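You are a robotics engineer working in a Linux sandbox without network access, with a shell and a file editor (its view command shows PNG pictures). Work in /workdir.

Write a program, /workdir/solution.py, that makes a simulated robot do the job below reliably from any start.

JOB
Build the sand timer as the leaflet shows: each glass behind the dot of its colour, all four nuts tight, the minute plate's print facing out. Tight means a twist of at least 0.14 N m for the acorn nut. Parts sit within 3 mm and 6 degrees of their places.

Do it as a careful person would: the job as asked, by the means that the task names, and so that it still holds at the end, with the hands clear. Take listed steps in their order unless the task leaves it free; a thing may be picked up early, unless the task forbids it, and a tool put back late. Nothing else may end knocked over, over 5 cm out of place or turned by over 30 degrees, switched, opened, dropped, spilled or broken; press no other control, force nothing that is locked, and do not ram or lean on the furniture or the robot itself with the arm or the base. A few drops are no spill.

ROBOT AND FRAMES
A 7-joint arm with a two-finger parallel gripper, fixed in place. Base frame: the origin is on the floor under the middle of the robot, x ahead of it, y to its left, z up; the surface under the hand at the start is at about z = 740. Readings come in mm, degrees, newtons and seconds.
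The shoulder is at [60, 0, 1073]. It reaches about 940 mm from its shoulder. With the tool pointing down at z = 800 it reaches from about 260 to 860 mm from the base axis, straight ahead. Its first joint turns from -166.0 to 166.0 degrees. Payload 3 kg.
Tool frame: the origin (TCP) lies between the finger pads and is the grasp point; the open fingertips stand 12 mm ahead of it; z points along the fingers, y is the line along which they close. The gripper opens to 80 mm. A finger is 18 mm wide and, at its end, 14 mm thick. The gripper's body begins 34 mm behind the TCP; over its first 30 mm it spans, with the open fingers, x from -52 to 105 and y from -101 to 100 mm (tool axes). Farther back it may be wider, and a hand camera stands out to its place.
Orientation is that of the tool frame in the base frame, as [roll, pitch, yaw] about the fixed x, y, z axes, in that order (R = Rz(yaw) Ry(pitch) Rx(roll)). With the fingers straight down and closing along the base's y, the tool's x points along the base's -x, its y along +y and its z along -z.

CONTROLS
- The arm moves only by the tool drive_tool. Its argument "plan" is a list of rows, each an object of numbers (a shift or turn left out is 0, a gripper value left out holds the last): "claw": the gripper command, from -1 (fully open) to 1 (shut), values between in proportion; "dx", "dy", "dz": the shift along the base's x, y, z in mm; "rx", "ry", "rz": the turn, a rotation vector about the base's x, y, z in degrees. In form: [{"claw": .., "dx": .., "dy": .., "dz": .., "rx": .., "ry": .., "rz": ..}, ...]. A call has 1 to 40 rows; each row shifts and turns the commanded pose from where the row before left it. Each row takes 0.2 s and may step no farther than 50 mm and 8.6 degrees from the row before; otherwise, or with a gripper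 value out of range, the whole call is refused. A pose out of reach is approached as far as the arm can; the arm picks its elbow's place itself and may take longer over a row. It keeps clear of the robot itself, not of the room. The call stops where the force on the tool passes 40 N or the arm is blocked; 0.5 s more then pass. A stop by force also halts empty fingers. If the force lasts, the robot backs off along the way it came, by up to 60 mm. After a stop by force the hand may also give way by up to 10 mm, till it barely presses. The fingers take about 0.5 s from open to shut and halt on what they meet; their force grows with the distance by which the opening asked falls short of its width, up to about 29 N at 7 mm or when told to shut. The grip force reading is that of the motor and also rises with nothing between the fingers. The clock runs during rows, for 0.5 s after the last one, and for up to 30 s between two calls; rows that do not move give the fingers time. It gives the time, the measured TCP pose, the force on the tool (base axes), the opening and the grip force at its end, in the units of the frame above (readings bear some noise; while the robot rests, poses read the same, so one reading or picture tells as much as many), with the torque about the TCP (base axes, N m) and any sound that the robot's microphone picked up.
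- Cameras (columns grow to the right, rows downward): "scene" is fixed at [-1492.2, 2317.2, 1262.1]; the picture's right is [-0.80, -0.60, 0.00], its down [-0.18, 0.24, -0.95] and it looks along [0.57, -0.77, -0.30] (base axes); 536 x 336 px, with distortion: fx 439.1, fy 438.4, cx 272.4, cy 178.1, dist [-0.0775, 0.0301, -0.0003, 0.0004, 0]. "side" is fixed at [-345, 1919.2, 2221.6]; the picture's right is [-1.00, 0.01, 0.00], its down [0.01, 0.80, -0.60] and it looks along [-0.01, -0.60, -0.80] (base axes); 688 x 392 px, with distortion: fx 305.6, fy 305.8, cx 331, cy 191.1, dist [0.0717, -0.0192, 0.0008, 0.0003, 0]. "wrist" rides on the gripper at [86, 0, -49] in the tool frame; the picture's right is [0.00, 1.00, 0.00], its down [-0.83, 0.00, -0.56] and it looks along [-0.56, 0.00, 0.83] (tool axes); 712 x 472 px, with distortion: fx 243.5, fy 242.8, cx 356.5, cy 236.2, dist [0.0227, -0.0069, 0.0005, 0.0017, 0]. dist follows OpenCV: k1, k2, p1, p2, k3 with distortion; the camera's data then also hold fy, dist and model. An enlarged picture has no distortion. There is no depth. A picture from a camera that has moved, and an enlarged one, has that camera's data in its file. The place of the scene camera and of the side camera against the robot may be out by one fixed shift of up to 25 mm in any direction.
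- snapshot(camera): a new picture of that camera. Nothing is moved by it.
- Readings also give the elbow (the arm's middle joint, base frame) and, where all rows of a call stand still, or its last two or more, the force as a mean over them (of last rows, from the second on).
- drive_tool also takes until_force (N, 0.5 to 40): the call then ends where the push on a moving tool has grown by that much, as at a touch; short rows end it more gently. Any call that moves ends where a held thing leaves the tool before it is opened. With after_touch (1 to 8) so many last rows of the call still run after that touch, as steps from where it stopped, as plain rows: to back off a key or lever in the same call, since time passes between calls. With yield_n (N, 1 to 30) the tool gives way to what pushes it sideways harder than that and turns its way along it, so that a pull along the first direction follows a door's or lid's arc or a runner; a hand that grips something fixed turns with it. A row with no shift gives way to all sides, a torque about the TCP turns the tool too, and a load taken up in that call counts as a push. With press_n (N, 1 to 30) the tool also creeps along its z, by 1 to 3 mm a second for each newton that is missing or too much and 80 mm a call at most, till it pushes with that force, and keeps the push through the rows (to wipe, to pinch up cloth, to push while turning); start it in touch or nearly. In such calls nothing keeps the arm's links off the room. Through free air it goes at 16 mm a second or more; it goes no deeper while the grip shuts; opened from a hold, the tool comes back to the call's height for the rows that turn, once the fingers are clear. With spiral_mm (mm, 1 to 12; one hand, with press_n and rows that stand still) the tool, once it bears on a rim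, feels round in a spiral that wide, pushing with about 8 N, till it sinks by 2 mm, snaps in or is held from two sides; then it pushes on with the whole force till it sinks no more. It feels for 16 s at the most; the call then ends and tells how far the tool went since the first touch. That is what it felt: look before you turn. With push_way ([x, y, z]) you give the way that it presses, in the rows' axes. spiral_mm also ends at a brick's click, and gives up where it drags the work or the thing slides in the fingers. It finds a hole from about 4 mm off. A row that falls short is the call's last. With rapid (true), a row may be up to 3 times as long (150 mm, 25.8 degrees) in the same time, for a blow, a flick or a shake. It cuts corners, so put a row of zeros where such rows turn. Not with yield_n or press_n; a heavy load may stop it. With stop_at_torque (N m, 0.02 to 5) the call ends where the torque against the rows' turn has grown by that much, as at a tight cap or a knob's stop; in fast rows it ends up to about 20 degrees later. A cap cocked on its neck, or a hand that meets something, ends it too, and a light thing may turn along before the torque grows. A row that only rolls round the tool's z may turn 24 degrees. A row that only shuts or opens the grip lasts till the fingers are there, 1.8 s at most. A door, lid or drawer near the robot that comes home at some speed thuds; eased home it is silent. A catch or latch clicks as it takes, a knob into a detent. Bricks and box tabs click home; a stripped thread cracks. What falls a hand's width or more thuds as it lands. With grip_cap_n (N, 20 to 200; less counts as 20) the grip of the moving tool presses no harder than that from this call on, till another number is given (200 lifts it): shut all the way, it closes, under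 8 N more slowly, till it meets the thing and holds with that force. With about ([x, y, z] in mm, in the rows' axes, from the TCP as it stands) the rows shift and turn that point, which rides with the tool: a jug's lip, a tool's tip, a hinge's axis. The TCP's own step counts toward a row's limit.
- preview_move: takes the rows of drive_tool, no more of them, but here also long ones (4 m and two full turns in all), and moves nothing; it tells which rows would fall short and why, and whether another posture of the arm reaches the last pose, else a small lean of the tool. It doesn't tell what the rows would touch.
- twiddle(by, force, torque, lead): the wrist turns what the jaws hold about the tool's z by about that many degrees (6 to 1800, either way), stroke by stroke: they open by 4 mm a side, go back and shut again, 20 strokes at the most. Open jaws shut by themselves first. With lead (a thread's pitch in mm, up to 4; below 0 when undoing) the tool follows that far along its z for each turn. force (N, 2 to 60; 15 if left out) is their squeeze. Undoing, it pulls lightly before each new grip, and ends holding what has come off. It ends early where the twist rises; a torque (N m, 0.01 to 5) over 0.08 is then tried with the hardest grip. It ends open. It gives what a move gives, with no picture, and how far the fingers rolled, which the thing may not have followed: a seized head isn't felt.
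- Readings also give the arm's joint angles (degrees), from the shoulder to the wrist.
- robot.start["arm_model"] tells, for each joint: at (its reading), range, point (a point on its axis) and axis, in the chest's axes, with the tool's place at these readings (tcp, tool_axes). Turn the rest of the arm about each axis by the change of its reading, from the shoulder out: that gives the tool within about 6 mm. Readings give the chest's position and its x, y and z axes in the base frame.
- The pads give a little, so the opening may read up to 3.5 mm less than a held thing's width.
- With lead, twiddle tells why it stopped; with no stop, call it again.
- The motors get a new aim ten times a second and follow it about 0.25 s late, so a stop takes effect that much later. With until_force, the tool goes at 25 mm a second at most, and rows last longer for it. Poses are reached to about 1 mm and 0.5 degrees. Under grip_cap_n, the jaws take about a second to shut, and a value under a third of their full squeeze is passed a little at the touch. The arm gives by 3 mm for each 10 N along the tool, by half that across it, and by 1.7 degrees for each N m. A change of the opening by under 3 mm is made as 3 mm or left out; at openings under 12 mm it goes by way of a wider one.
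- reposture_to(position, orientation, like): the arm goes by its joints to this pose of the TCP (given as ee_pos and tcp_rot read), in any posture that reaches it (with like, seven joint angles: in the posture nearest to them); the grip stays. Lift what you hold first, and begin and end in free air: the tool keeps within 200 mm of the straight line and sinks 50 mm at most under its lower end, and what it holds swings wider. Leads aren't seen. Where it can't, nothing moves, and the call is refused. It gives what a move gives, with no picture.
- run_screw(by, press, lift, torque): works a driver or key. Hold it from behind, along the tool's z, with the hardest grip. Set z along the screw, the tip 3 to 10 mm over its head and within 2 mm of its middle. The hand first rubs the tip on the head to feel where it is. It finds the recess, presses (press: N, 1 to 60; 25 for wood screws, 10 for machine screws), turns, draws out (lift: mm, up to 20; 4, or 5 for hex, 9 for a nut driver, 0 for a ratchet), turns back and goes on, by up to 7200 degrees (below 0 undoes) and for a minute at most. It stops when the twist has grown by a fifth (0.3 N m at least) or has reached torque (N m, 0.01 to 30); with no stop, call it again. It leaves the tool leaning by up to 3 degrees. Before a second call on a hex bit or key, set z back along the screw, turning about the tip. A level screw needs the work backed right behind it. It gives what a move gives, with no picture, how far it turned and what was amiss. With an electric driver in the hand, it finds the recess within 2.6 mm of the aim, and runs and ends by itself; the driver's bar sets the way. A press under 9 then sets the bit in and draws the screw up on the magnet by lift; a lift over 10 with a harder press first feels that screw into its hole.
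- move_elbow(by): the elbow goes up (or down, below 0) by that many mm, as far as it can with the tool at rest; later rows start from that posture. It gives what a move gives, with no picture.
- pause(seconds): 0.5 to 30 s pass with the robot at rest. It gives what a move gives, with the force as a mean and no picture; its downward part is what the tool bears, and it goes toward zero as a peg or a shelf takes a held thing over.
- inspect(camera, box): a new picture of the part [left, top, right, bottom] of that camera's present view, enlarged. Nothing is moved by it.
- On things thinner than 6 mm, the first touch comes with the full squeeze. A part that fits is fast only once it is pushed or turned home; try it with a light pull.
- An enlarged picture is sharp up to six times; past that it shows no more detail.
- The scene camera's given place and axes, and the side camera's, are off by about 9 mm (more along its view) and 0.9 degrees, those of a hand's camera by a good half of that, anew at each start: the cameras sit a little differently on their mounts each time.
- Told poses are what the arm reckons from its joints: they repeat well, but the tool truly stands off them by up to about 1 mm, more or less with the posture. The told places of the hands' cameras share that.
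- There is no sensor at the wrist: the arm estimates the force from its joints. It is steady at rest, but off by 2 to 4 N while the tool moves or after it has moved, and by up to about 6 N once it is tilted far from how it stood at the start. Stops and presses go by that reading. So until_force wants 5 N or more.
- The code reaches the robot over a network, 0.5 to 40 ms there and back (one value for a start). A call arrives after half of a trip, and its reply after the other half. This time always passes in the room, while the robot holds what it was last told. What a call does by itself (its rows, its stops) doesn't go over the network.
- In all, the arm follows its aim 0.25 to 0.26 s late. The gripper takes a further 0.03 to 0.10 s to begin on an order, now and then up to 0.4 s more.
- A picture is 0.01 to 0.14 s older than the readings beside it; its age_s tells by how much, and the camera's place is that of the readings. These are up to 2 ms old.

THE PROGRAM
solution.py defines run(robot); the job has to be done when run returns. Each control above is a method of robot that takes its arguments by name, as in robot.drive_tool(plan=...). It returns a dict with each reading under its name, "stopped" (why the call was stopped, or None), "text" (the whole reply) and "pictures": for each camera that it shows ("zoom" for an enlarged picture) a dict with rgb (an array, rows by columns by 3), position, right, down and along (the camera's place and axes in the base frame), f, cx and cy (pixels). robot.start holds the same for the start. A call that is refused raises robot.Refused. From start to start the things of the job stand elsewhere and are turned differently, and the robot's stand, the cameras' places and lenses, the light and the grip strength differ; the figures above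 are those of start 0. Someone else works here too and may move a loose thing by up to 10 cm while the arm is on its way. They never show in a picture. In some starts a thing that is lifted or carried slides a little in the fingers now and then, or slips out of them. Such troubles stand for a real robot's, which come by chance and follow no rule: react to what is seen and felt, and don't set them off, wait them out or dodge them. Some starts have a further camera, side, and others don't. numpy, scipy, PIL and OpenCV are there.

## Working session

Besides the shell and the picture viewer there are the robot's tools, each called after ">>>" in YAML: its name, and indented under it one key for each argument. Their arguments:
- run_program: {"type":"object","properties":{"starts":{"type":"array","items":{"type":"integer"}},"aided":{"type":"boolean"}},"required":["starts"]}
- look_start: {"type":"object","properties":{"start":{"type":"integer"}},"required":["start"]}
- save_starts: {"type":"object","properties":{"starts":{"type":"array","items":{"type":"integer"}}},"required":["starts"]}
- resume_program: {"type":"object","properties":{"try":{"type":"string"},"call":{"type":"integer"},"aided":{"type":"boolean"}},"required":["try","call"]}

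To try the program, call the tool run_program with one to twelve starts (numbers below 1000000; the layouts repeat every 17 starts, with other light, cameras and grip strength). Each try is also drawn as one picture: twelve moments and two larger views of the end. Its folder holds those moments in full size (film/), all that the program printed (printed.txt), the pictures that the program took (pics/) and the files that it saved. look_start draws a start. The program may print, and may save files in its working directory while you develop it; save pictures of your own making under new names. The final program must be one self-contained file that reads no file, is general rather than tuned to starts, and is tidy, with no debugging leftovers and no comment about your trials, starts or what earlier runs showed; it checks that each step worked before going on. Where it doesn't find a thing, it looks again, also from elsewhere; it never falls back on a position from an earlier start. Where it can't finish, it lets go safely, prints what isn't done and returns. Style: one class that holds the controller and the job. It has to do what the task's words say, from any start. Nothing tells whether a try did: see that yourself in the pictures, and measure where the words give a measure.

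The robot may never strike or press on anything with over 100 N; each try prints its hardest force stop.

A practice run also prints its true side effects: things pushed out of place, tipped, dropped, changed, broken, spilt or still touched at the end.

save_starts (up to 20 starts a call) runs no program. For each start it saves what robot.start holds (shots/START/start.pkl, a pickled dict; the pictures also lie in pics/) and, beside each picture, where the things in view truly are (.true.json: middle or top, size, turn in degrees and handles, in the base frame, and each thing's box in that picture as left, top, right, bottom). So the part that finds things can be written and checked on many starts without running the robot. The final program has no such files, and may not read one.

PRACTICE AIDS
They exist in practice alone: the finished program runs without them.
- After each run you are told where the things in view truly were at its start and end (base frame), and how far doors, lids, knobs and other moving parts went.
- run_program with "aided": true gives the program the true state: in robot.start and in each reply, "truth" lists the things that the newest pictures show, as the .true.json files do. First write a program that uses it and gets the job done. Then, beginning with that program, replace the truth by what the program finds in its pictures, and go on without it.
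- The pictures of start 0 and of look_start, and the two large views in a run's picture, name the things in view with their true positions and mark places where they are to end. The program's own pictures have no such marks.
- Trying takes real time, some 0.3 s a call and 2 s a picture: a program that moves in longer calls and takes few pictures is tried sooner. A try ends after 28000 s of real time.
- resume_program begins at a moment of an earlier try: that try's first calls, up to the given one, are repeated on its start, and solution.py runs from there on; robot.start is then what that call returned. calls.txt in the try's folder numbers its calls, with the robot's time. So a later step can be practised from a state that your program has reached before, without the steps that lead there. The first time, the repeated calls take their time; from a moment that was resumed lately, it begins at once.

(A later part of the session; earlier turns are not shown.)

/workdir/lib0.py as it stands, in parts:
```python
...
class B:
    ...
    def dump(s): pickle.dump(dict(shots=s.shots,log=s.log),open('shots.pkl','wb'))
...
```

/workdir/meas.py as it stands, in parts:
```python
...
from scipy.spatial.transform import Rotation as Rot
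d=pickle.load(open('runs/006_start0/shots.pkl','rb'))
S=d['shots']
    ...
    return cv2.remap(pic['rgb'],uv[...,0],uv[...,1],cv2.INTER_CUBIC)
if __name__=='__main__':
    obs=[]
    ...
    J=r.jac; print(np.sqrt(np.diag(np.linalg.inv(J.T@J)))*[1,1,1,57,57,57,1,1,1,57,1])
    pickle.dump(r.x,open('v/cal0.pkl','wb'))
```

View /workdir/v/a.png

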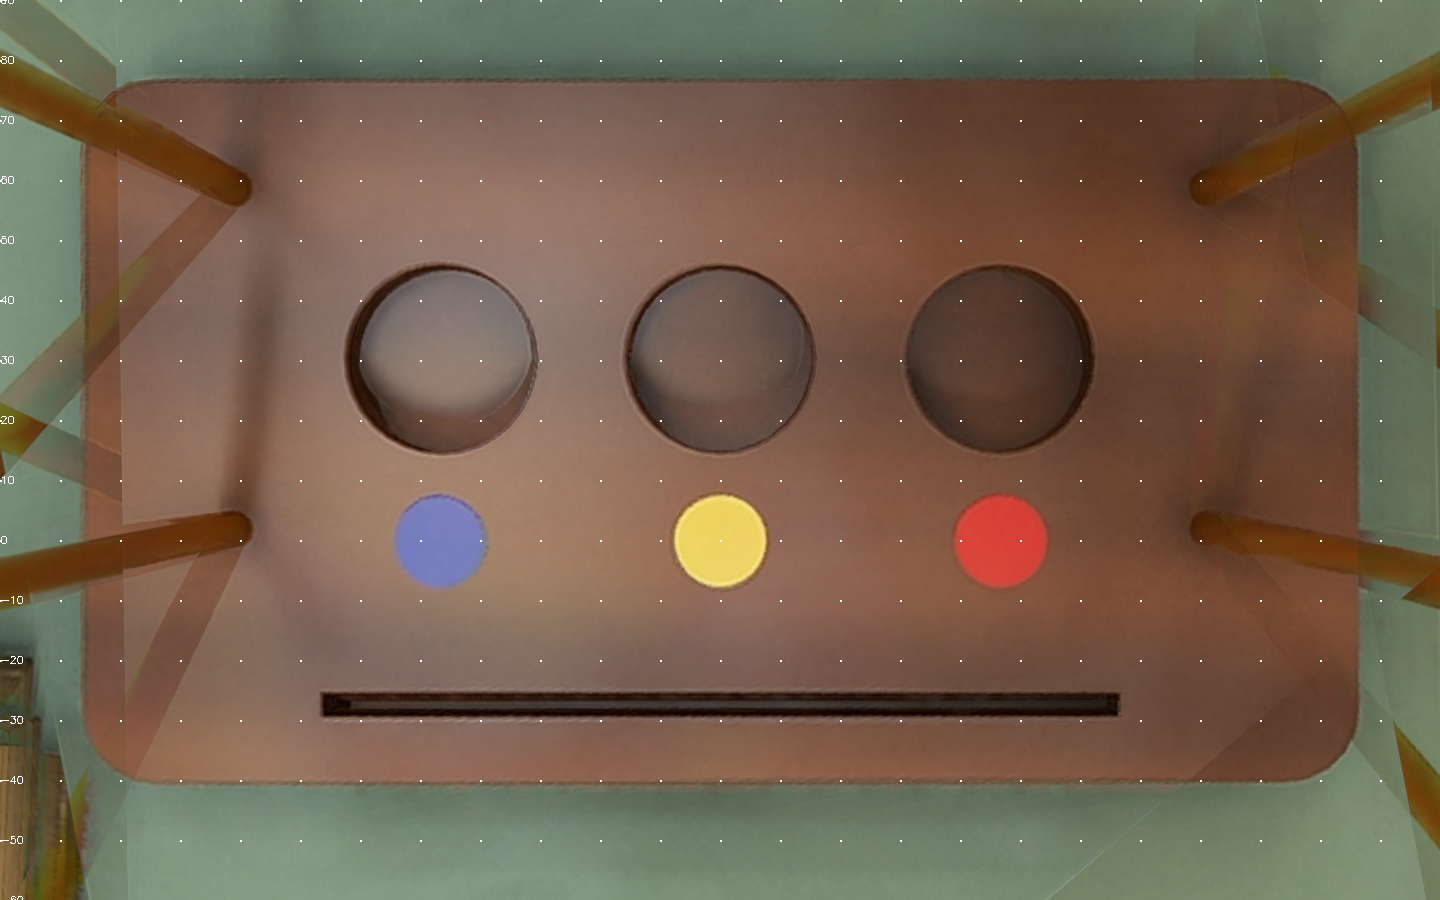

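```bash
mkdir -p /workdir/src; cd /workdir; cat > src/a_head.py <<'EOF'
"""Builds the sand timer in the leaflet's order, guided by the wrist camera and by touch.

Lengths are in mm, angles in degrees, and poses are 4 x 4 matrices in the robot's base frame.
"""
from itertools import combinations, product
from types import SimpleNamespace

import cv2
import numpy as np
from scipy.optimize import least_squares
from scipy.spatial import cKDTree
from scipy.spatial.transform import Rotation

EOF
cat > src/b_geom.py <<'EOF'

# ---------------------------------------------------------------- geometry

def shift(x=0.0, y=0.0, z=0.0):
    pose = np.eye(4)
    pose[:3, 3] = x, y, z
    return pose


def turn(x=0.0, y=0.0, z=0.0):
    """The pose that turns by a rotation vector."""
    pose = np.eye(4)
    pose[:3, :3] = Rotation.from_rotvec([x, y, z], degrees=True).as_matrix()
    return pose


def inverse(pose):
    result = np.eye(4)
    result[:3, :3] = pose[:3, :3].T
    result[:3, 3] = -pose[:3, :3].T @ pose[:3, 3]
    return result


def apply(pose, points):
    return np.asarray(points, float) @ pose[:3, :3].T + pose[:3, 3]


def nudge(pose, step):
    """Shifts a pose by step[:3] and turns it about its own origin by step[3:], in base axes."""
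    result = turn(*step[3:]) @ pose
    result[:3, 3] = pose[:3, 3] + step[:3]
    return result


def difference(start, goal):
    """The step with which nudge leads from start to goal."""
    rotation = Rotation.from_matrix(goal[:3, :3] @ start[:3, :3].T).as_rotvec(degrees=True)
    return np.r_[goal[:3, 3] - start[:3, 3], rotation]


def heading(vector):
    return np.degrees(np.arctan2(vector[1], vector[0]))


def unit(vector):
    return vector / np.maximum(np.linalg.norm(vector, axis=-1, keepdims=True), 1e-9)


def angle_between(a, b):
    return np.degrees(np.arccos(np.clip(unit(np.asarray(a, float)) @ unit(np.asarray(b, float)), -1, 1)))


def circle_edge(x, y, z, radius, spacing=1.5):
    """Points along a level circle, each with its tangent, as rows of six numbers."""
    a = np.linspace(0, 2 * np.pi, max(12, int(2 * np.pi * radius / spacing)), endpoint=False)
    return np.c_[x + radius * np.cos(a), y + radius * np.sin(a), z + 0 * a, -np.sin(a), np.cos(a), 0 * a]


def line_edge(a, b, spacing=3.0):
    a, b = np.asarray(a, float), np.asarray(b, float)
    count = max(1, int(np.linalg.norm(b - a) / spacing))
    points = a + np.outer((np.arange(count) + 0.5) / count, b - a)
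    return np.c_[points, np.tile(unit(b - a), (count, 1))]

EOF
cat > src/d_vision.py <<'EOF'

# ---------------------------------------------------------------- pictures

def project(view, points):
    """Pixels and depths of points in a view."""
    local = (np.asarray(points, float) - view.pose[:3, 3]) @ view.pose[:3, :3]
    depth = local[..., 2]
    return local[..., :2] / np.maximum(depth, 1.0)[..., None] * view.focal + view.centre, depth


def cast(view, pixels, height):
    """Where the rays through pixels meet the level plane at a height."""
    flat = (np.asarray(pixels, float) - view.centre) / view.focal
    rays = np.concatenate([flat, np.ones_like(flat[..., :1])], -1) @ view.pose[:3, :3].T
    return view.pose[:3, 3] + rays * ((height - view.pose[2, 3]) / np.minimum(rays[..., 2:], -1e-3))


def in_frame(view, pixels, border=3):
    rows, columns = view.rgb.shape[:2]
    return ((pixels > border) & (pixels < [columns - 1 - border, rows - 1 - border])).all(-1)


def sample(image, pixels):
    pixels = pixels.astype(np.float32)
    return cv2.remap(image, pixels[..., 0], pixels[..., 1], cv2.INTER_LINEAR, borderMode=cv2.BORDER_REPLICATE)


def find_edges(view):
    """Adds to a view its colour gradients and, for eight directions, the distance to the nearest edge."""
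    if hasattr(view, "tensor"):
        return
    smooth = cv2.GaussianBlur(view.rgb.astype(np.float32), (0, 0), 1.1)
    gx, gy = (cv2.Sobel(smooth, cv2.CV_32F, *order, scale=1 / 8) for order in ((1, 0), (0, 1)))
    view.tensor = np.dstack([(gx * gx).sum(2), (gx * gy).sum(2), (gy * gy).sum(2)])
    xx, xy, yy = view.tensor.transpose(2, 0, 1)
    strength = np.sqrt((xx + yy + np.hypot(xx - yy, 2 * xy)) / 2)
    direction = np.arctan2(2 * xy, xx - yy) / 2
    view.floor = max(1.6, 2.8 * float(np.percentile(strength, 35)))
    dx, dy = ((strength * 50 * f(direction)).astype(np.int16) for f in (np.cos, np.sin))
    edges = cv2.Canny(dx, dy, 50 * view.floor, 90 * view.floor, L2gradient=True) > 0
    view.distance = []
    for index in range(8):
        along = np.abs((direction - index * np.pi / 8 + np.pi / 2) % np.pi - np.pi / 2) < 0.36
        view.distance.append(cv2.distanceTransform((~(edges & along)).astype(np.uint8), cv2.DIST_L2, 3))
    view.distance = np.minimum(view.distance, 255).astype(np.uint8)


def outline(view, edges, pose):
    """A model's edge points that a view can show: their places, pixels and normals in the picture."""
    rows = edges(apply(inverse(pose), view.pose[:3, 3]))
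    points = apply(pose, rows[:, :3])
    pixels, depth = project(view, points)
    along = unit(project(view, points + 0.1 * rows[:, 3:] @ pose[:3, :3].T)[0] - pixels)
    keep = (depth > 20) & in_frame(view, pixels)
    keep[keep] = ~view.hidden[tuple(pixels[keep].astype(int).T[::-1])]
    return points[keep], pixels[keep], along[keep, ::-1] * [1, -1]


def edge_distance(view, pixels, normals):
    find_edges(view)
    index = np.round(np.arctan2(normals[..., 1], normals[..., 0]) / (np.pi / 8)).astype(int) % 8
    column = np.clip(np.round(pixels[..., 0]).astype(int), 0, view.rgb.shape[1] - 1)
    row = np.clip(np.round(pixels[..., 1]).astype(int), 0, view.rgb.shape[0] - 1)
    return view.distance[index, row, column].astype(np.float32)


def match_shifts(views, edges, pose, shifts, slack):
    """For each shift of a pose, the share of the model's edges within slack mm of an edge in the pictures."""
    total, count = np.zeros(len(shifts)), 0
    for view in views:
        points, _, normals = outline(view, edges, pose)
        if len(points):
            every = 1 + len(points) // 250
            pixels, depth = project(view, points[::every] + shifts[:, None])
            allowed = np.maximum(1.5, slack * view.focal / np.median(depth))
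            total += np.exp(-(edge_distance(view, pixels, normals[::every]) / allowed) ** 2).sum(1) * every
            count += pixels.shape[1] * every
    return total / max(count, 30)


def match(views, edges, pose, slack=0.35):
    return match_shifts(views, edges, pose, np.zeros((1, 3)), slack)[0]


def grid_shifts(reach, step, axes=np.eye(3)[:2]):
    ticks = np.arange(-round(reach / step), round(reach / step) + 1) * step
    return np.array(list(product(ticks, repeat=len(axes)))) @ axes


def snap(view, edges, pose, reach):
    """Pairs model edge points with the picture's edges up to reach mm away: points, pixels, normals."""
    find_edges(view)
    points, pixels, normals = outline(view, edges, pose)
    if len(points) < 3:
        return points[:0], pixels[:0], normals[:0]
    span = max(2.0, reach * view.focal / np.median(project(view, points)[1]))
    offsets = np.arange(-np.ceil(span) - 1, np.ceil(span) + 1.5, 0.5)
    probes = pixels[:, None] + offsets[:, None] * normals[:, None]
    xx, xy, yy = sample(view.tensor, probes).transpose(2, 0, 1)
    nx, ny = normals[:, :1], normals[:, 1:]
    across = np.sqrt(np.maximum(nx * nx * xx + 2 * nx * ny * xy + ny * ny * yy, 0))
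    before, here, after = across[:, :-4], across[:, 2:-2], across[:, 4:]
    peak = (here >= before) & (here > after) & (here > view.floor) & (here ** 2 > 0.75 * (xx + yy)[:, 2:-2])
    merit = peak * np.sqrt(here) * np.exp(-(offsets[2:-2] / span) ** 2)
    at = np.arange(len(points)), merit.argmax(1)
    bend = np.minimum(before[at] - 2 * here[at] + after[at], -1e-6)
    offset = offsets[2:-2][at[1]] + np.clip((before[at] - after[at]) / (2 * bend), -0.6, 0.6)
    found = merit[at] > 0
    return points[found], (pixels + offset[:, None] * normals)[found], normals[found]


def refine(views, edges, pose, freedom, reaches=(1.5, 1.0, 0.6, 0.4, 0.4)):
    """Fits a pose to the pictures' edges.

    The rows of freedom are the steps (as for nudge) that the pose may take, each as long as it is likely.
    """
    freedom = np.asarray(freedom, float)
    total = np.zeros(len(freedom))
    for reach in reaches:
        slopes, errors = [np.zeros((0, len(freedom)))], [np.zeros(0)]
        for view in views:
            points, targets, normals = snap(view, edges, pose, reach)
            pixels, depth = project(view, points)
            moves = freedom[:, None, :3] + np.cross(np.radians(freedom[:, None, 3:]), points - pose[:3, 3])
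            scale = depth / view.focal
            slopes.append((((project(view, points + 1e-3 * moves)[0] - pixels) * 1e3 * normals).sum(-1) * scale).T)
            errors.append(((targets - pixels) * normals).sum(-1) * scale)
        slopes, errors = np.concatenate(slopes), np.concatenate(errors)
        step = np.zeros(len(freedom))
        for width in (reach, reach / 2, reach / 3):
            weights = 4 / (1 + ((errors - slopes @ step) / width) ** 2) ** 2
            step = np.linalg.solve(slopes.T * weights @ slopes + np.eye(len(freedom)), slopes.T * weights @ errors - total)
        total += step
        pose = nudge(pose, step @ freedom)
    return pose

EOF
cat > dev.py <<'EOF'
import pickle,glob,numpy as np,cv2
def load_src(*names):
    g={}
    src=''.join(open(f).read() for f in sorted(glob.glob('/workdir/src/*.py')) if not names or f.split('/')[-1][0] in names)
    open('/workdir/v/_all.py','w').write(src)
    exec(compile(src,'/workdir/v/_all.py','exec'),g); return g
def told(pic):
    T=np.eye(4); M=np.c_[pic['right'],pic['down'],pic['along']]; u,_,v=np.linalg.svd(M); T[:3,:3]=u@v; T[:3,3]=pic['position']; return T
from types import SimpleNamespace
def mkview(pic,M=np.eye(4)):
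    T=told(pic)
    return SimpleNamespace(rgb=pic['rgb'],focal=pic['f'],centre=np.array([pic['cx'],pic['cy']]),told=T,pose=T@M,hidden=np.zeros(pic['rgb'].shape[:2],bool))
def overlay(g,view,edges,pose,s=1,im=None,col=(0,255,255)):
    if im is None: im=cv2.resize(view.rgb[...,::-1].copy(),None,fx=s,fy=s,interpolation=cv2.INTER_CUBIC)
    P,px,n=g['outline'](view,edges,pose)
    if len(px):
        d=g['edge_distance'](view,px,n)
        for p,e in zip(px,d):
            cv2.circle(im,tuple(np.round(((p+.5)*s-.5)*16).astype(int)),16 if s>=1 else 8,col if e<=1.5 else (255,0,255),-1,cv2.LINE_AA,4)
    return im
def tile(ims,cols,out):
    h=max(i.shape[0] for i in ims); w=max(i.shape[1] for i in ims)
    ims=[np.pad(i,((0,h-i.shape[0]),(0,w-i.shape[1]),(0,0))) for i in ims]
    while len(ims)%cols: ims.append(ims[0]*0)
    cv2.imwrite(out,np.vstack([np.hstack(ims[i:i+cols]) for i in range(0,len(ims),cols)]))
EOF
cat > m3.py <<'EOF'
from dev import *
g=load_src(); globals().update({k:v for k,v in g.items() if k[0]!='_'})
S=pickle.load(open('runs/006_start0/shots.pkl','rb'))['shots']
x=pickle.load(open('v/cal0.pkl','rb')); M0=shift(*x[:3])@turn(*np.degrees(x[3:6]))
V=[mkview(s['pic'],M0) for s in S if s['name']=='base']
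names='sp doty dotr pr slx sly slw front back rodx rody rodr'.split()
p0=np.array([46,-30,7.6,15.75,65.75,-57,2,-70,46,80,28,3])
def model(p):
    sp,doty,dotr,pr,slx,sly,slw,front,back,rodx,rody,rodr=p; H=22
    def edges(eye):
        E=[]
        for k in (-1,0,1): E+=[circle_edge(k*sp,doty,H,dotr,7.6*2*np.pi/30.5*dotr/7.6),circle_edge(k*sp,0,H,pr,pr*2*np.pi/50.5)]
        for s in (-1,1):
            E+=[line_edge([-63,sly+s*slw,H],[63,sly+s*slw,H]),line_edge([s*slx,sly-1,H],[s*slx,sly+1,H],.9),line_edge([s*105,-58,H],[s*105,34,H])]
            for t in (-1,1):
                c=np.array([s*rodx,t*rody,0]); n=unit(np.cross(eye-c,[0,0,1.]))*rodr
                for u in (-1,1): E.append(line_edge(c+u*n+[0,0,25],c+u*n+[0,0,125]))
        E+=[line_edge([-93,front,H],[93,front,H]),line_edge([-93,back,H],[93,back,H])]
        return np.vstack(E)
    return edges
W=shift(589.5,-66.8,740)@turn(z=169.1); M=M0; p=p0
for v in V: v.W=refine([v],model(p),W,np.eye(6)*3,(3,2,1.5,1,.6,.5))
for it in range(4):
    obs=[]
    for v in V:
        rows=model(p)(apply(inverse(v.W),v.pose[:3,3])); P,px,n=snap(v,model(p),v.W,.7)
        idx=cKDTree(apply(v.W,rows[:,:3])).query(P)[1]; obs.append((v,idx,px,n))
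    def res(z,split=False):
        M=shift(*z[:3])@turn(*z[3:6]); W=shift(*z[6:9])@turn(z=z[9]); out=[]
        for i,(v,idx,px,n) in enumerate(obs):
            v2=SimpleNamespace(**vars(v)); v2.pose=nudge(v.told@M,z[22+6*i:28+6*i])
            rows=model(z[10:22])(apply(inverse(W),v2.pose[:3,3]))
            out.append(((project(v2,apply(W,rows[idx,:3]))[0]-px)*n).sum(1))
        return np.concatenate(out+[z[22:]/np.tile([.2,.2,.2,.04,.04,.04],len(V))*3])
    if it==0: z=np.r_[x[:3],np.degrees(x[3:6]),589.5,-66.8,740,169.1,p,np.zeros(6*len(V))]
    r=least_squares(res,z,loss='soft_l1',f_scale=.5,max_nfev=12); z=r.x; p=z[10:22]
    M=shift(*z[:3])@turn(*z[3:6]); W=shift(*z[6:9])@turn(z=z[9])
    for i,v in enumerate(V): v.pose=nudge(v.told@M,z[22+6*i:28+6*i]); v.W=W
    print(np.round(z[:10],2),dict(zip(names,np.round(p,2).tolist())),np.median(abs(r.fun)))
print(np.round(z[22:].reshape(-1,6),2))
pickle.dump((M,W),open('v/cal1.pkl','wb'))
EOF
time python3 m3.py
```

```text
[-7.8000e-01  1.3100e+00  3.1100e+00 -1.5000e-01 -2.7000e-01  1.8000e-01
  5.8946e+02 -6.7000e+01  7.4115e+02  1.6914e+02] {'sp': 46.08, 'doty': -30.11, 'dotr': 7.52, 'pr': 15.59, 'slx': 65.87, 'sly': -57.05, 'slw': 2.0, 'front': -70.01, 'back': 45.9, 'rodx': 80.17, 'rody': 28.04, 'rodr': 2.91} 0.17851930322830548
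[-7.9000e-01  9.5000e-01  4.2100e+00 -1.6000e-01 -2.6000e-01  1.7000e-01
  5.8952e+02 -6.6960e+01  7.4018e+02  1.6915e+02] {'sp': 46.05, 'doty': -30.08, 'dotr': 7.51, 'pr': 15.57, 'slx': 65.71, 'sly': -57.01, 'slw': 2.0, 'front': -69.95, 'back': 45.86, 'rodx': 80.08, 'rody': 28.0, 'rodr': 2.9} 0.16475708172362494
[-7.9000e-01  9.5000e-01  4.2400e+00 -1.6000e-01 -2.6000e-01  1.7000e-01
  5.8952e+02 -6.6960e+01  7.4016e+02  1.6915e+02] {'sp': 46.04, 'doty': -30.08, 'dotr': 7.51, 'pr': 15.57, 'slx': 65.7, 'sly': -57.0, 'slw': 2.0, 'front': -69.95, 'back': 45.86, 'rodx': 80.07, 'rody': 28.0, 'rodr': 2.9} 0.1640964037443896
[-7.9000e-01  9.5000e-01  4.2400e+00 -1.6000e-01 -2.6000e-01  1.7000e-01
  5.8952e+02 -6.6960e+01  7.4016e+02  1.6915e+02] {'sp': 46.04, 'doty': -30.08, 'dotr': 7.51, 'pr': 15.57, 'slx': 65.7, 'sly': -57.0, 'slw': 2.0, 'front': -69.95, 'back': 45.86, 'rodx': 80.07, 'rody': 28.0, 'rodr': 2.9} 0.16475454911384363
[[ 0.03  0.    0.06 -0.   -0.   -0.  ]
 [-0.02  0.15  0.02 -0.    0.    0.01]
 [ 0.07 -0.02 -0.01 -0.01 -0.   -0.  ]
 [ 0.03  0.1  -0.02 -0.    0.01  0.  ]
 [-0.03 -0.05  0.04 -0.03 -0.    0.01]
 [-0.12 -0.01 -0.18 -0.02  0.04  0.  ]
 [ 0.07 -0.05 -0.   -0.06 -0.   -0.02]
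 [-0.    0.08 -0.1   0.    0.01 -0.  ]
 [-0.07 -0.02  0.03 -0.01  0.01 -0.  ]]
real	0m12.993s
user	0m16.627s
sys	0m0.176s
```

```bash
cd /workdir; cat > m4.py <<'EOF'
from dev import *
g=load_src(); globals().update({k:v for k,v in g.items() if k[0]!='_'})
S=pickle.load(open('runs/006_start0/shots.pkl','rb'))['shots']
M,W=pickle.load(open('v/cal1.pkl','rb'))
def rect(v,o,ax,ay,rx,ry,s,tick=5):
    xs=np.arange(rx[0],rx[1],1/s); ys=np.arange(ry[1],ry[0],-1/s); X,Y=np.meshgrid(xs,ys)
    im=sample(v.rgb,project(v,o+X[...,None]*ax+Y[...,None]*ay)[0])[...,::-1].copy()
    for y in range(int(np.ceil(ry[0]/tick))*tick,int(ry[1]),tick):
        for x in range(int(np.ceil(rx[0]/tick))*tick,int(rx[1]),tick):
            u,w=int((x-rx[0])*s),int((ry[1]-y)*s); im[w:w+2,u:u+2]=255
        if y%10==0: cv2.putText(im,str(y),(0,int((ry[1]-y)*s)+3),0,.35,(255,255,255))
    return im
def side(v,o,r,h,s):
    d=unit(np.cross(np.array(o)-v.pose[:3,3],[0,0,1.])); return rect(v,np.array(o,float),d,np.array([0,0,1.]),(-r,r),(-8,h),s)
if __name__=='__main__':
    by=lambda n:[mkview(s['pic'],M) for s in S if s['name']==n]
    import json
    def fromrun(f):
        j=json.load(open(f+'.json')); j['rgb']=cv2.imread(f+'.png')[...,::-1].copy(); return mkview(j,M)
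    a=side(by('spindle')[0],[748,-317,748],16,102,8)
    b=side(fromrun('runs/003_start0/pics/023_zoom'),[705,300,746],24,102,8)
    c=side(by('yellow')[1],[660,74,740],24,102,8)
    d=np.vstack([side(by('nut')[1],[562,-262,740],20,36,10),side(by('cap')[1],[518,261,740],20,36,10)])
    T=shift(470,-298,752)@turn(z=94)
    e=rect(by('top')[1],T[:3,3],T[:3,0],T[:3,1],(-100,100),(-50,50),6,10)
    top=np.hstack([a,b,c,d]); 
    tile([top,e],1,'v/a.png')
EOF
python3 m4.py
```

```text
(no output)
```

View /workdir/v/a.png

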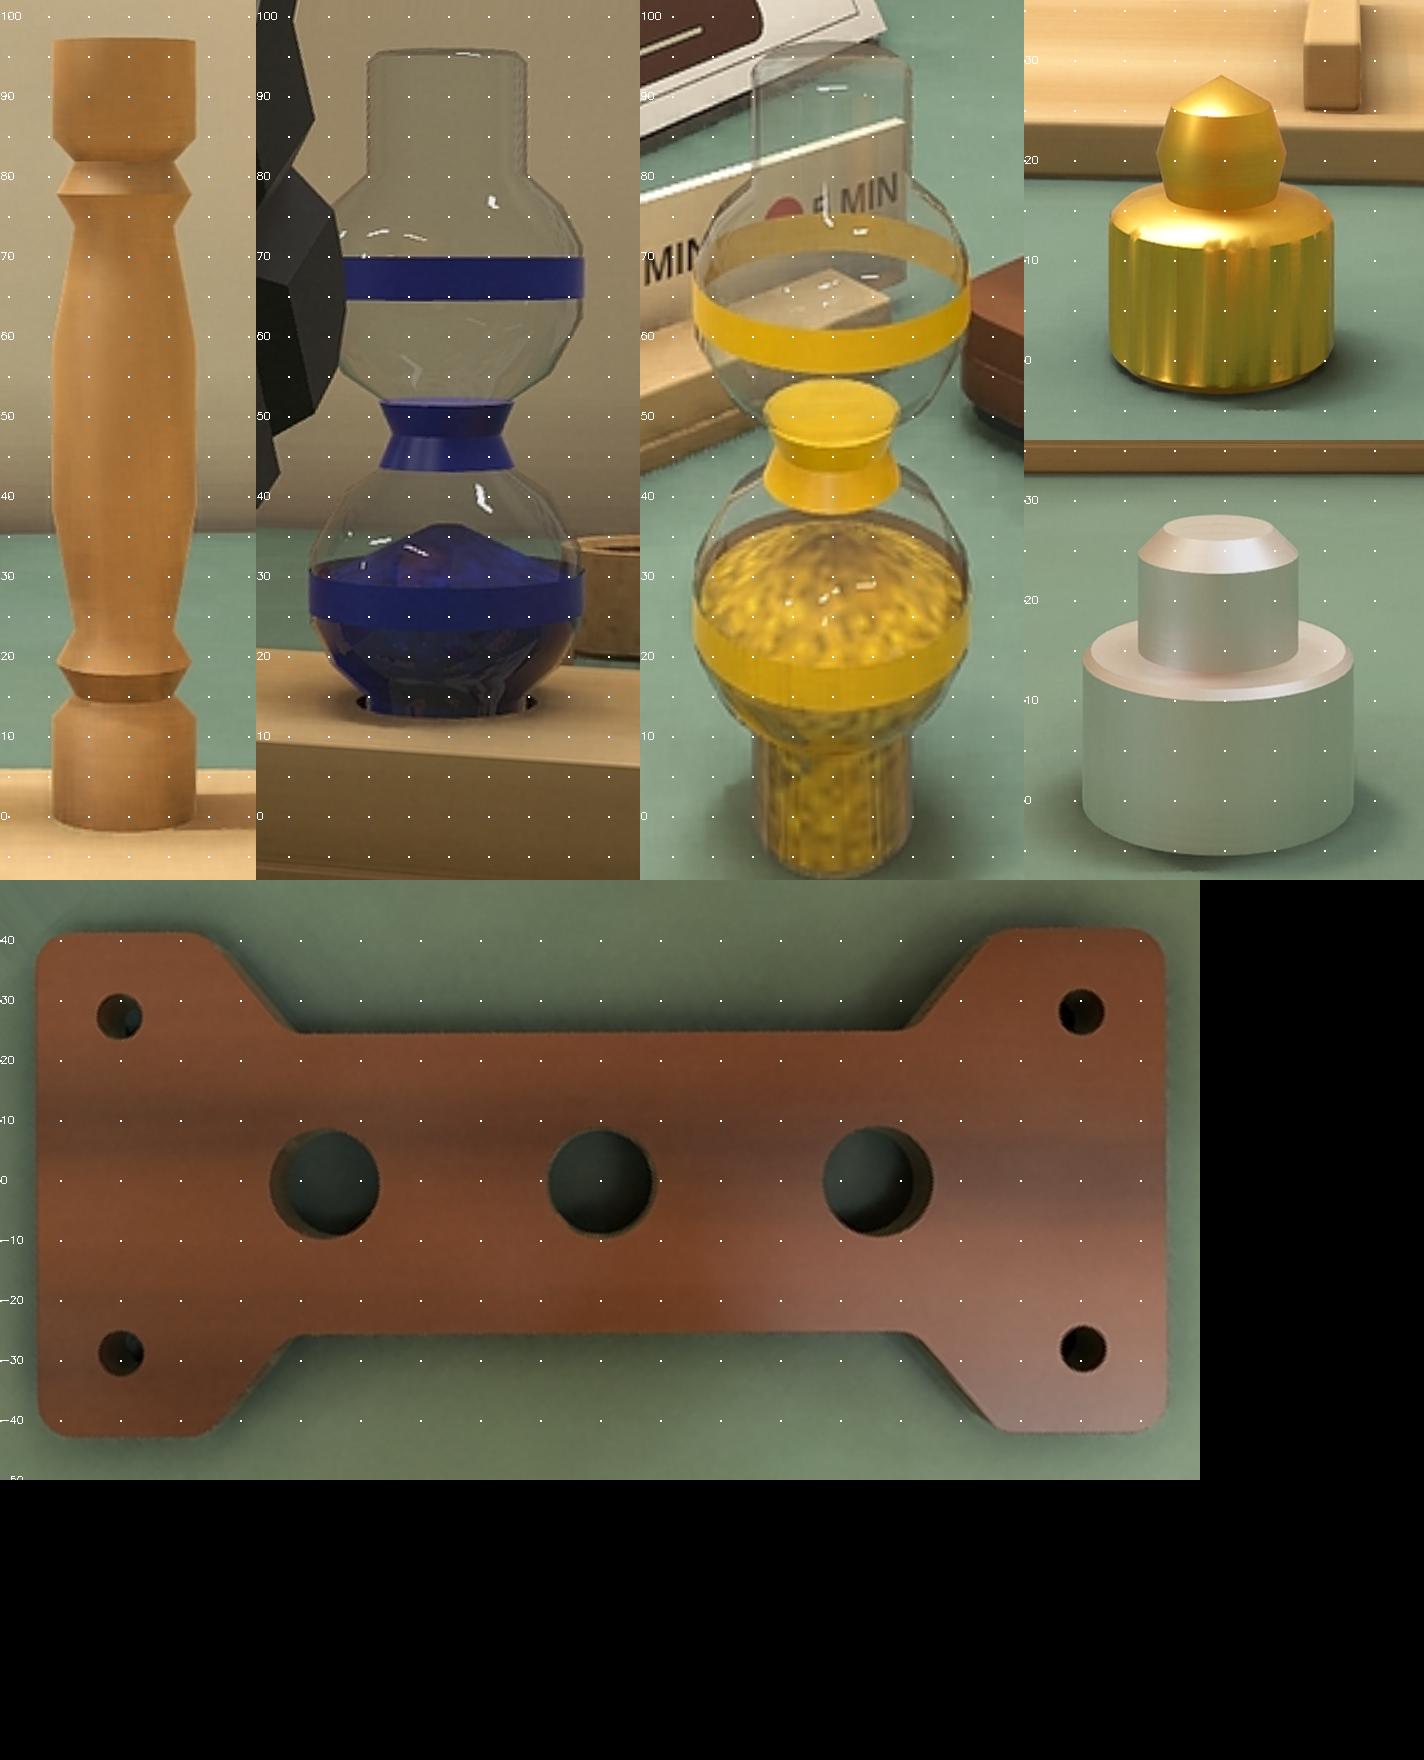

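```bash
cd /workdir; cat > src/c_shapes.py <<'EOF'

# ---------------------------------------------------------------- the kit

def mirrored(half, length):
    return half + [(r, length - z) for r, z in reversed(half)]


def lathe(profile, rims, rings=(), solid=None):
    """The edges of a turned part, as a function of the eye's place.

    The profile lists (radius, height) from the bottom's middle round to the top's middle. Rims are the indices
    of its sharp corners, rings are further circles, and solid is the part of it that can't be seen through.
    """
    profile = np.array(profile, float)
    raster = np.zeros((1100, 220), np.uint8)
    cv2.fillPoly(raster, [np.round(np.array(solid or profile) * 10 + [0, 20]).astype(np.int32)], 1)
    raster = cv2.erode(raster, np.ones((5, 5), np.uint8))
    slope = unit(np.diff(profile, axis=0))
    normals = np.c_[slope[:, 1], -slope[:, 0]]
    steps = np.r_[np.arange(0.4, 4, 0.4), np.arange(4, 36, 1.0), np.arange(36, 100, 2.5)]

    def edges(eye):
        rows = [circle_edge(0, 0, z, r) for r, z in rings]
        for i, (r, z) in enumerate(profile[1:-1], 1):
            if r > 0:
                rim = circle_edge(0, 0, z, r, 1.2)
                sight = eye - rim[:, :3]
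                facing = np.c_[(sight[:, :2] * rim[:, :2]).sum(1) / r, sight[:, 2]] @ normals[i - 1:i + 1].T > 0
                rows.append(rim[facing.any(1) if i in rims else facing[:, 0] != facing[:, 1]])
        for (r0, z0), (r1, z1), (nr, nz) in zip(profile, profile[1:], normals):
            cosine = (nr * r0 - nz * (eye[2] - z0)) / (nr * np.hypot(*eye[:2]) + 1e-9)
            if nr > 0.1 and abs(cosine) < 1:
                for a in np.radians(heading(eye)) + np.arccos(cosine) * np.array([-1, 1]):
                    c, s = np.cos(a), np.sin(a)
                    rows.append(line_edge([r0 * c, r0 * s, z0], [r1 * c, r1 * s, z1], 1.2))
        rows = np.vstack(rows)
        ray = rows[:, None, :3] + steps[:, None] * unit(eye - rows[:, :3])[:, None]
        column = np.minimum(np.hypot(ray[..., 0], ray[..., 1]) * 10, 219).astype(int)
        return rows[~raster[np.clip(ray[..., 2] * 10 + 20, 0, 1099).astype(int), column].any(1)]

    return edges


def slab_edges(corners, low, high, eye):
    """The edges that an eye sees of a slab whose outline runs counter-clockwise through the corners."""
    rows = []
    near, far = (high, low) if eye[2] > (low + high) / 2 else (low, high)
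    for a, b in zip(corners, np.roll(corners, -1, 0)):
        rows.append(line_edge([*a, near], [*b, near]))
        if (b - a)[1] * (eye[0] - a[0]) > (b - a)[0] * (eye[1] - a[1]):
            rows.append(line_edge([*a, far], [*b, far]))
    return np.vstack(rows)


def four_quarters(quarter):
    half = quarter + [(-x, y) for x, y in reversed(quarter)]
    return np.array(half + [(-x, -y) for x, y in half], float)


# The base's frame lies on the table under the middle pocket; x runs along it and -y is its front.
DECK = 22.0
POCKETS = (-46.0, 0.0, 46.0)
RODS = tuple(product((-80.0, 80.0), (-28.0, 28.0)))
ROD_TIP = 137.0
DOT_Y, SLOT_Y, SLOT_END = -30.0, -57.0, 65.7
BASE_OUTLINE = four_quarters([(105, 46), (103.4, 52), (99, 56.4), (93, 58)]) - [0, 12]
TOP_OUTLINE = four_quarters([(94, 37), (92.5, 40.5), (89, 42), (67.5, 42), (64.5, 40.6), (53, 26.5), (50, 25)])
PLATE_OUTLINE = four_quarters([(65, 16)])


def base_edges(eye):
    """What shows of the base at every stage of the build: its rim, the dots and the slot."""
    rows = [line_edge([*a, DECK], [*b, DECK]) for a, b in zip(BASE_OUTLINE, np.roll(BASE_OUTLINE, -1, 0))]
    rows += [circle_edge(x, DOT_Y, DECK, 7.5) for x in POCKETS]
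    for side in (-1, 1):
        rows.append(line_edge([-64, SLOT_Y + 2 * side, DECK], [64, SLOT_Y + 2 * side, DECK]))
        rows.append(line_edge([side * SLOT_END, SLOT_Y - 1, DECK], [side * SLOT_END, SLOT_Y + 1, DECK], 0.6))
    return np.vstack(rows)


def bare_base_edges(eye):
    rows = [base_edges(eye)] + [circle_edge(x, 0, DECK, 15.6, 2) for x in POCKETS]
    for x, y in RODS:
        across = 2.9 * unit(np.cross(eye - [x, y, 0], [0, 0, 1]))
        rows += [line_edge([x, y, DECK + 3] + side * across, [x, y, ROD_TIP - 12] + side * across, 5) for side in (-1, 1)]
    return np.vstack(rows)


def top_edges(eye):
    face = 12.0 if eye[2] > 6 else 0.0
    holes = [circle_edge(x, 0, face, 9.0) for x in POCKETS] + [circle_edge(x, y, face, 3.8, 1.0) for x, y in RODS]
    return np.vstack([slab_edges(TOP_OUTLINE, 0, 12, eye)] + holes)


GLASS_HALF = [(0, 0), (9, 0), (10, 1), (10, 15), (15, 20), (17.1, 25), (17.1, 30), (14.3, 37.5), (8.3, 43.5), (6.8, 47.4)]
PROFILES = {
    "seat": [(0, 0), (13.5, 0), (15, 1.5), (15, 20), (12.1, 20), (10.6, 18.5), (10.6, 5), (0, 5)],
    "glass": mirrored(GLASS_HALF, 95),
    "cap": [(0, 12), (10.6, 12), (10.6, 1.5), (12.1, 0), (13.5, 0), (13.5, 14.2), (12.7, 15), (8, 15), (8, 24.5), (5.5, 27), (0, 27)],
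    "spindle": mirrored([(0, 20), (3.6, 20), (3.6, 1.5), (5, 0), (9, 0), (9, 12), (6.5, 15), (8.5, 19), (6.5, 23), (9, 38)], 96),
    "nut": [(0, 10), (3, 10), (3, 0.6), (3.6, 0), (10.3, 0), (11.1, 0.8), (11.1, 14), (5, 16.5), (6.4, 21), (5, 25.8), (0, 28.4)],
}
EDGES = {
    "seat": lathe(PROFILES["seat"], rims=(3, 4, 5)),
    "glass": lathe(PROFILES["glass"], rims=(5, 6, 8, 11), rings=((17.1, 65), (17.1, 70)),
                   solid=GLASS_HALF[:7] + [(0.5, 36), (0.5, 43.5), (8.3, 43.5), (6.8, 47.5), (8.3, 51.5), (0, 51.5)]),
    "cap": lathe(PROFILES["cap"], rims=(2, 4, 5, 8, 9)),
    "spindle": lathe(PROFILES["spindle"], rims=(2, 4, 15, 17)),
    "nut": lathe(PROFILES["nut"], rims=(2, 4, 6)),
    "top": top_edges,
}

EOF
cat > m5.py <<'EOF'
from dev import *
g=load_src(); globals().update({k:v for k,v in g.items() if k[0]!='_'})
S=pickle.load(open('runs/006_start0/shots.pkl','rb'))['shots']
M,W=pickle.load(open('v/cal1.pkl','rb'))
by=lambda n:[mkview(s['pic'],M) for s in S if s['name']==n]
ims=[]
import time
for n,k,P in [('cork','seat',shift(575,134,740)),('cap','cap',shift(518,261,740)),('nut','nut',shift(562,-262,740)),('spindle','spindle',shift(748,-317,748)),('yellow','glass',shift(660,74,740)),('top','top',shift(470,-298,740)@turn(z=94))]:
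    V=by(n)[-2:] if n!='yellow' else by(n)[:2]; t=time.time()
    P2=refine(V,EDGES[k],P,np.eye(6)*2)
    print(n,np.round(difference(P,P2),2),[round(match([v],EDGES[k],P2),2) for v in V],[np.round(difference(P,refine([v],EDGES[k],P2,np.eye(6)[:3]*2))[:3],2) for v in V],time.time()-t)
    for v in V:
        im=overlay(g,v,EDGES[k],P2); px=outline(v,EDGES[k],P2)[1]; c=int(np.clip(px[:,0].mean(),178,712-178)); ims.append(im[:,c-178:c+178])
tile(ims,4,'v/a.png')
EOF
python3 m5.py
```

```text
cork [ 0.09  0.3  -0.22 -0.06  0.84 -0.  ] [np.float64(0.92), np.float64(0.86)] [array([-0.06, -0.04, -0.61]), array([ 0.37,  0.09, -0.91])] 0.22394967079162598
cap [ 0.36  0.39  0.13  0.03  0.15 -0.  ] [np.float64(0.98), np.float64(0.93)] [array([0.07, 0.3 , 0.56]), array([-0.16,  0.63,  0.3 ])] 0.1828937530517578
nut [ 1.    0.51  0.41  0.02 -0.28  0.  ] [np.float64(0.78), np.float64(0.88)] [array([1.52, 0.35, 0.23]), array([ 1.5 ,  0.6 , -0.28])] 0.18132305145263672
spindle [ 0.08  0.53  0.83  0.03  0.39 -0.  ] [np.float64(0.92), np.float64(0.96)] [array([-1.06,  0.66,  0.76]), array([-0.01,  0.52,  0.96])] 0.19161081314086914
yellow [ 0.61 -0.97 -1.37 -0.62 -0.29 -0.  ] [np.float64(0.86), np.float64(0.89)] [array([ 0.35, -0.41, -0.78]), array([ 1.07, -1.67, -1.87])] 0.22191238403320312
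top [ 0.31 -0.01  0.05 -0.02 -0.03  0.28] [np.float64(0.98), np.float64(1.0)] [array([0.37, 0.18, 0.38]), array([ 0.22, -0.11,  0.16])] 0.1738440990447998
```

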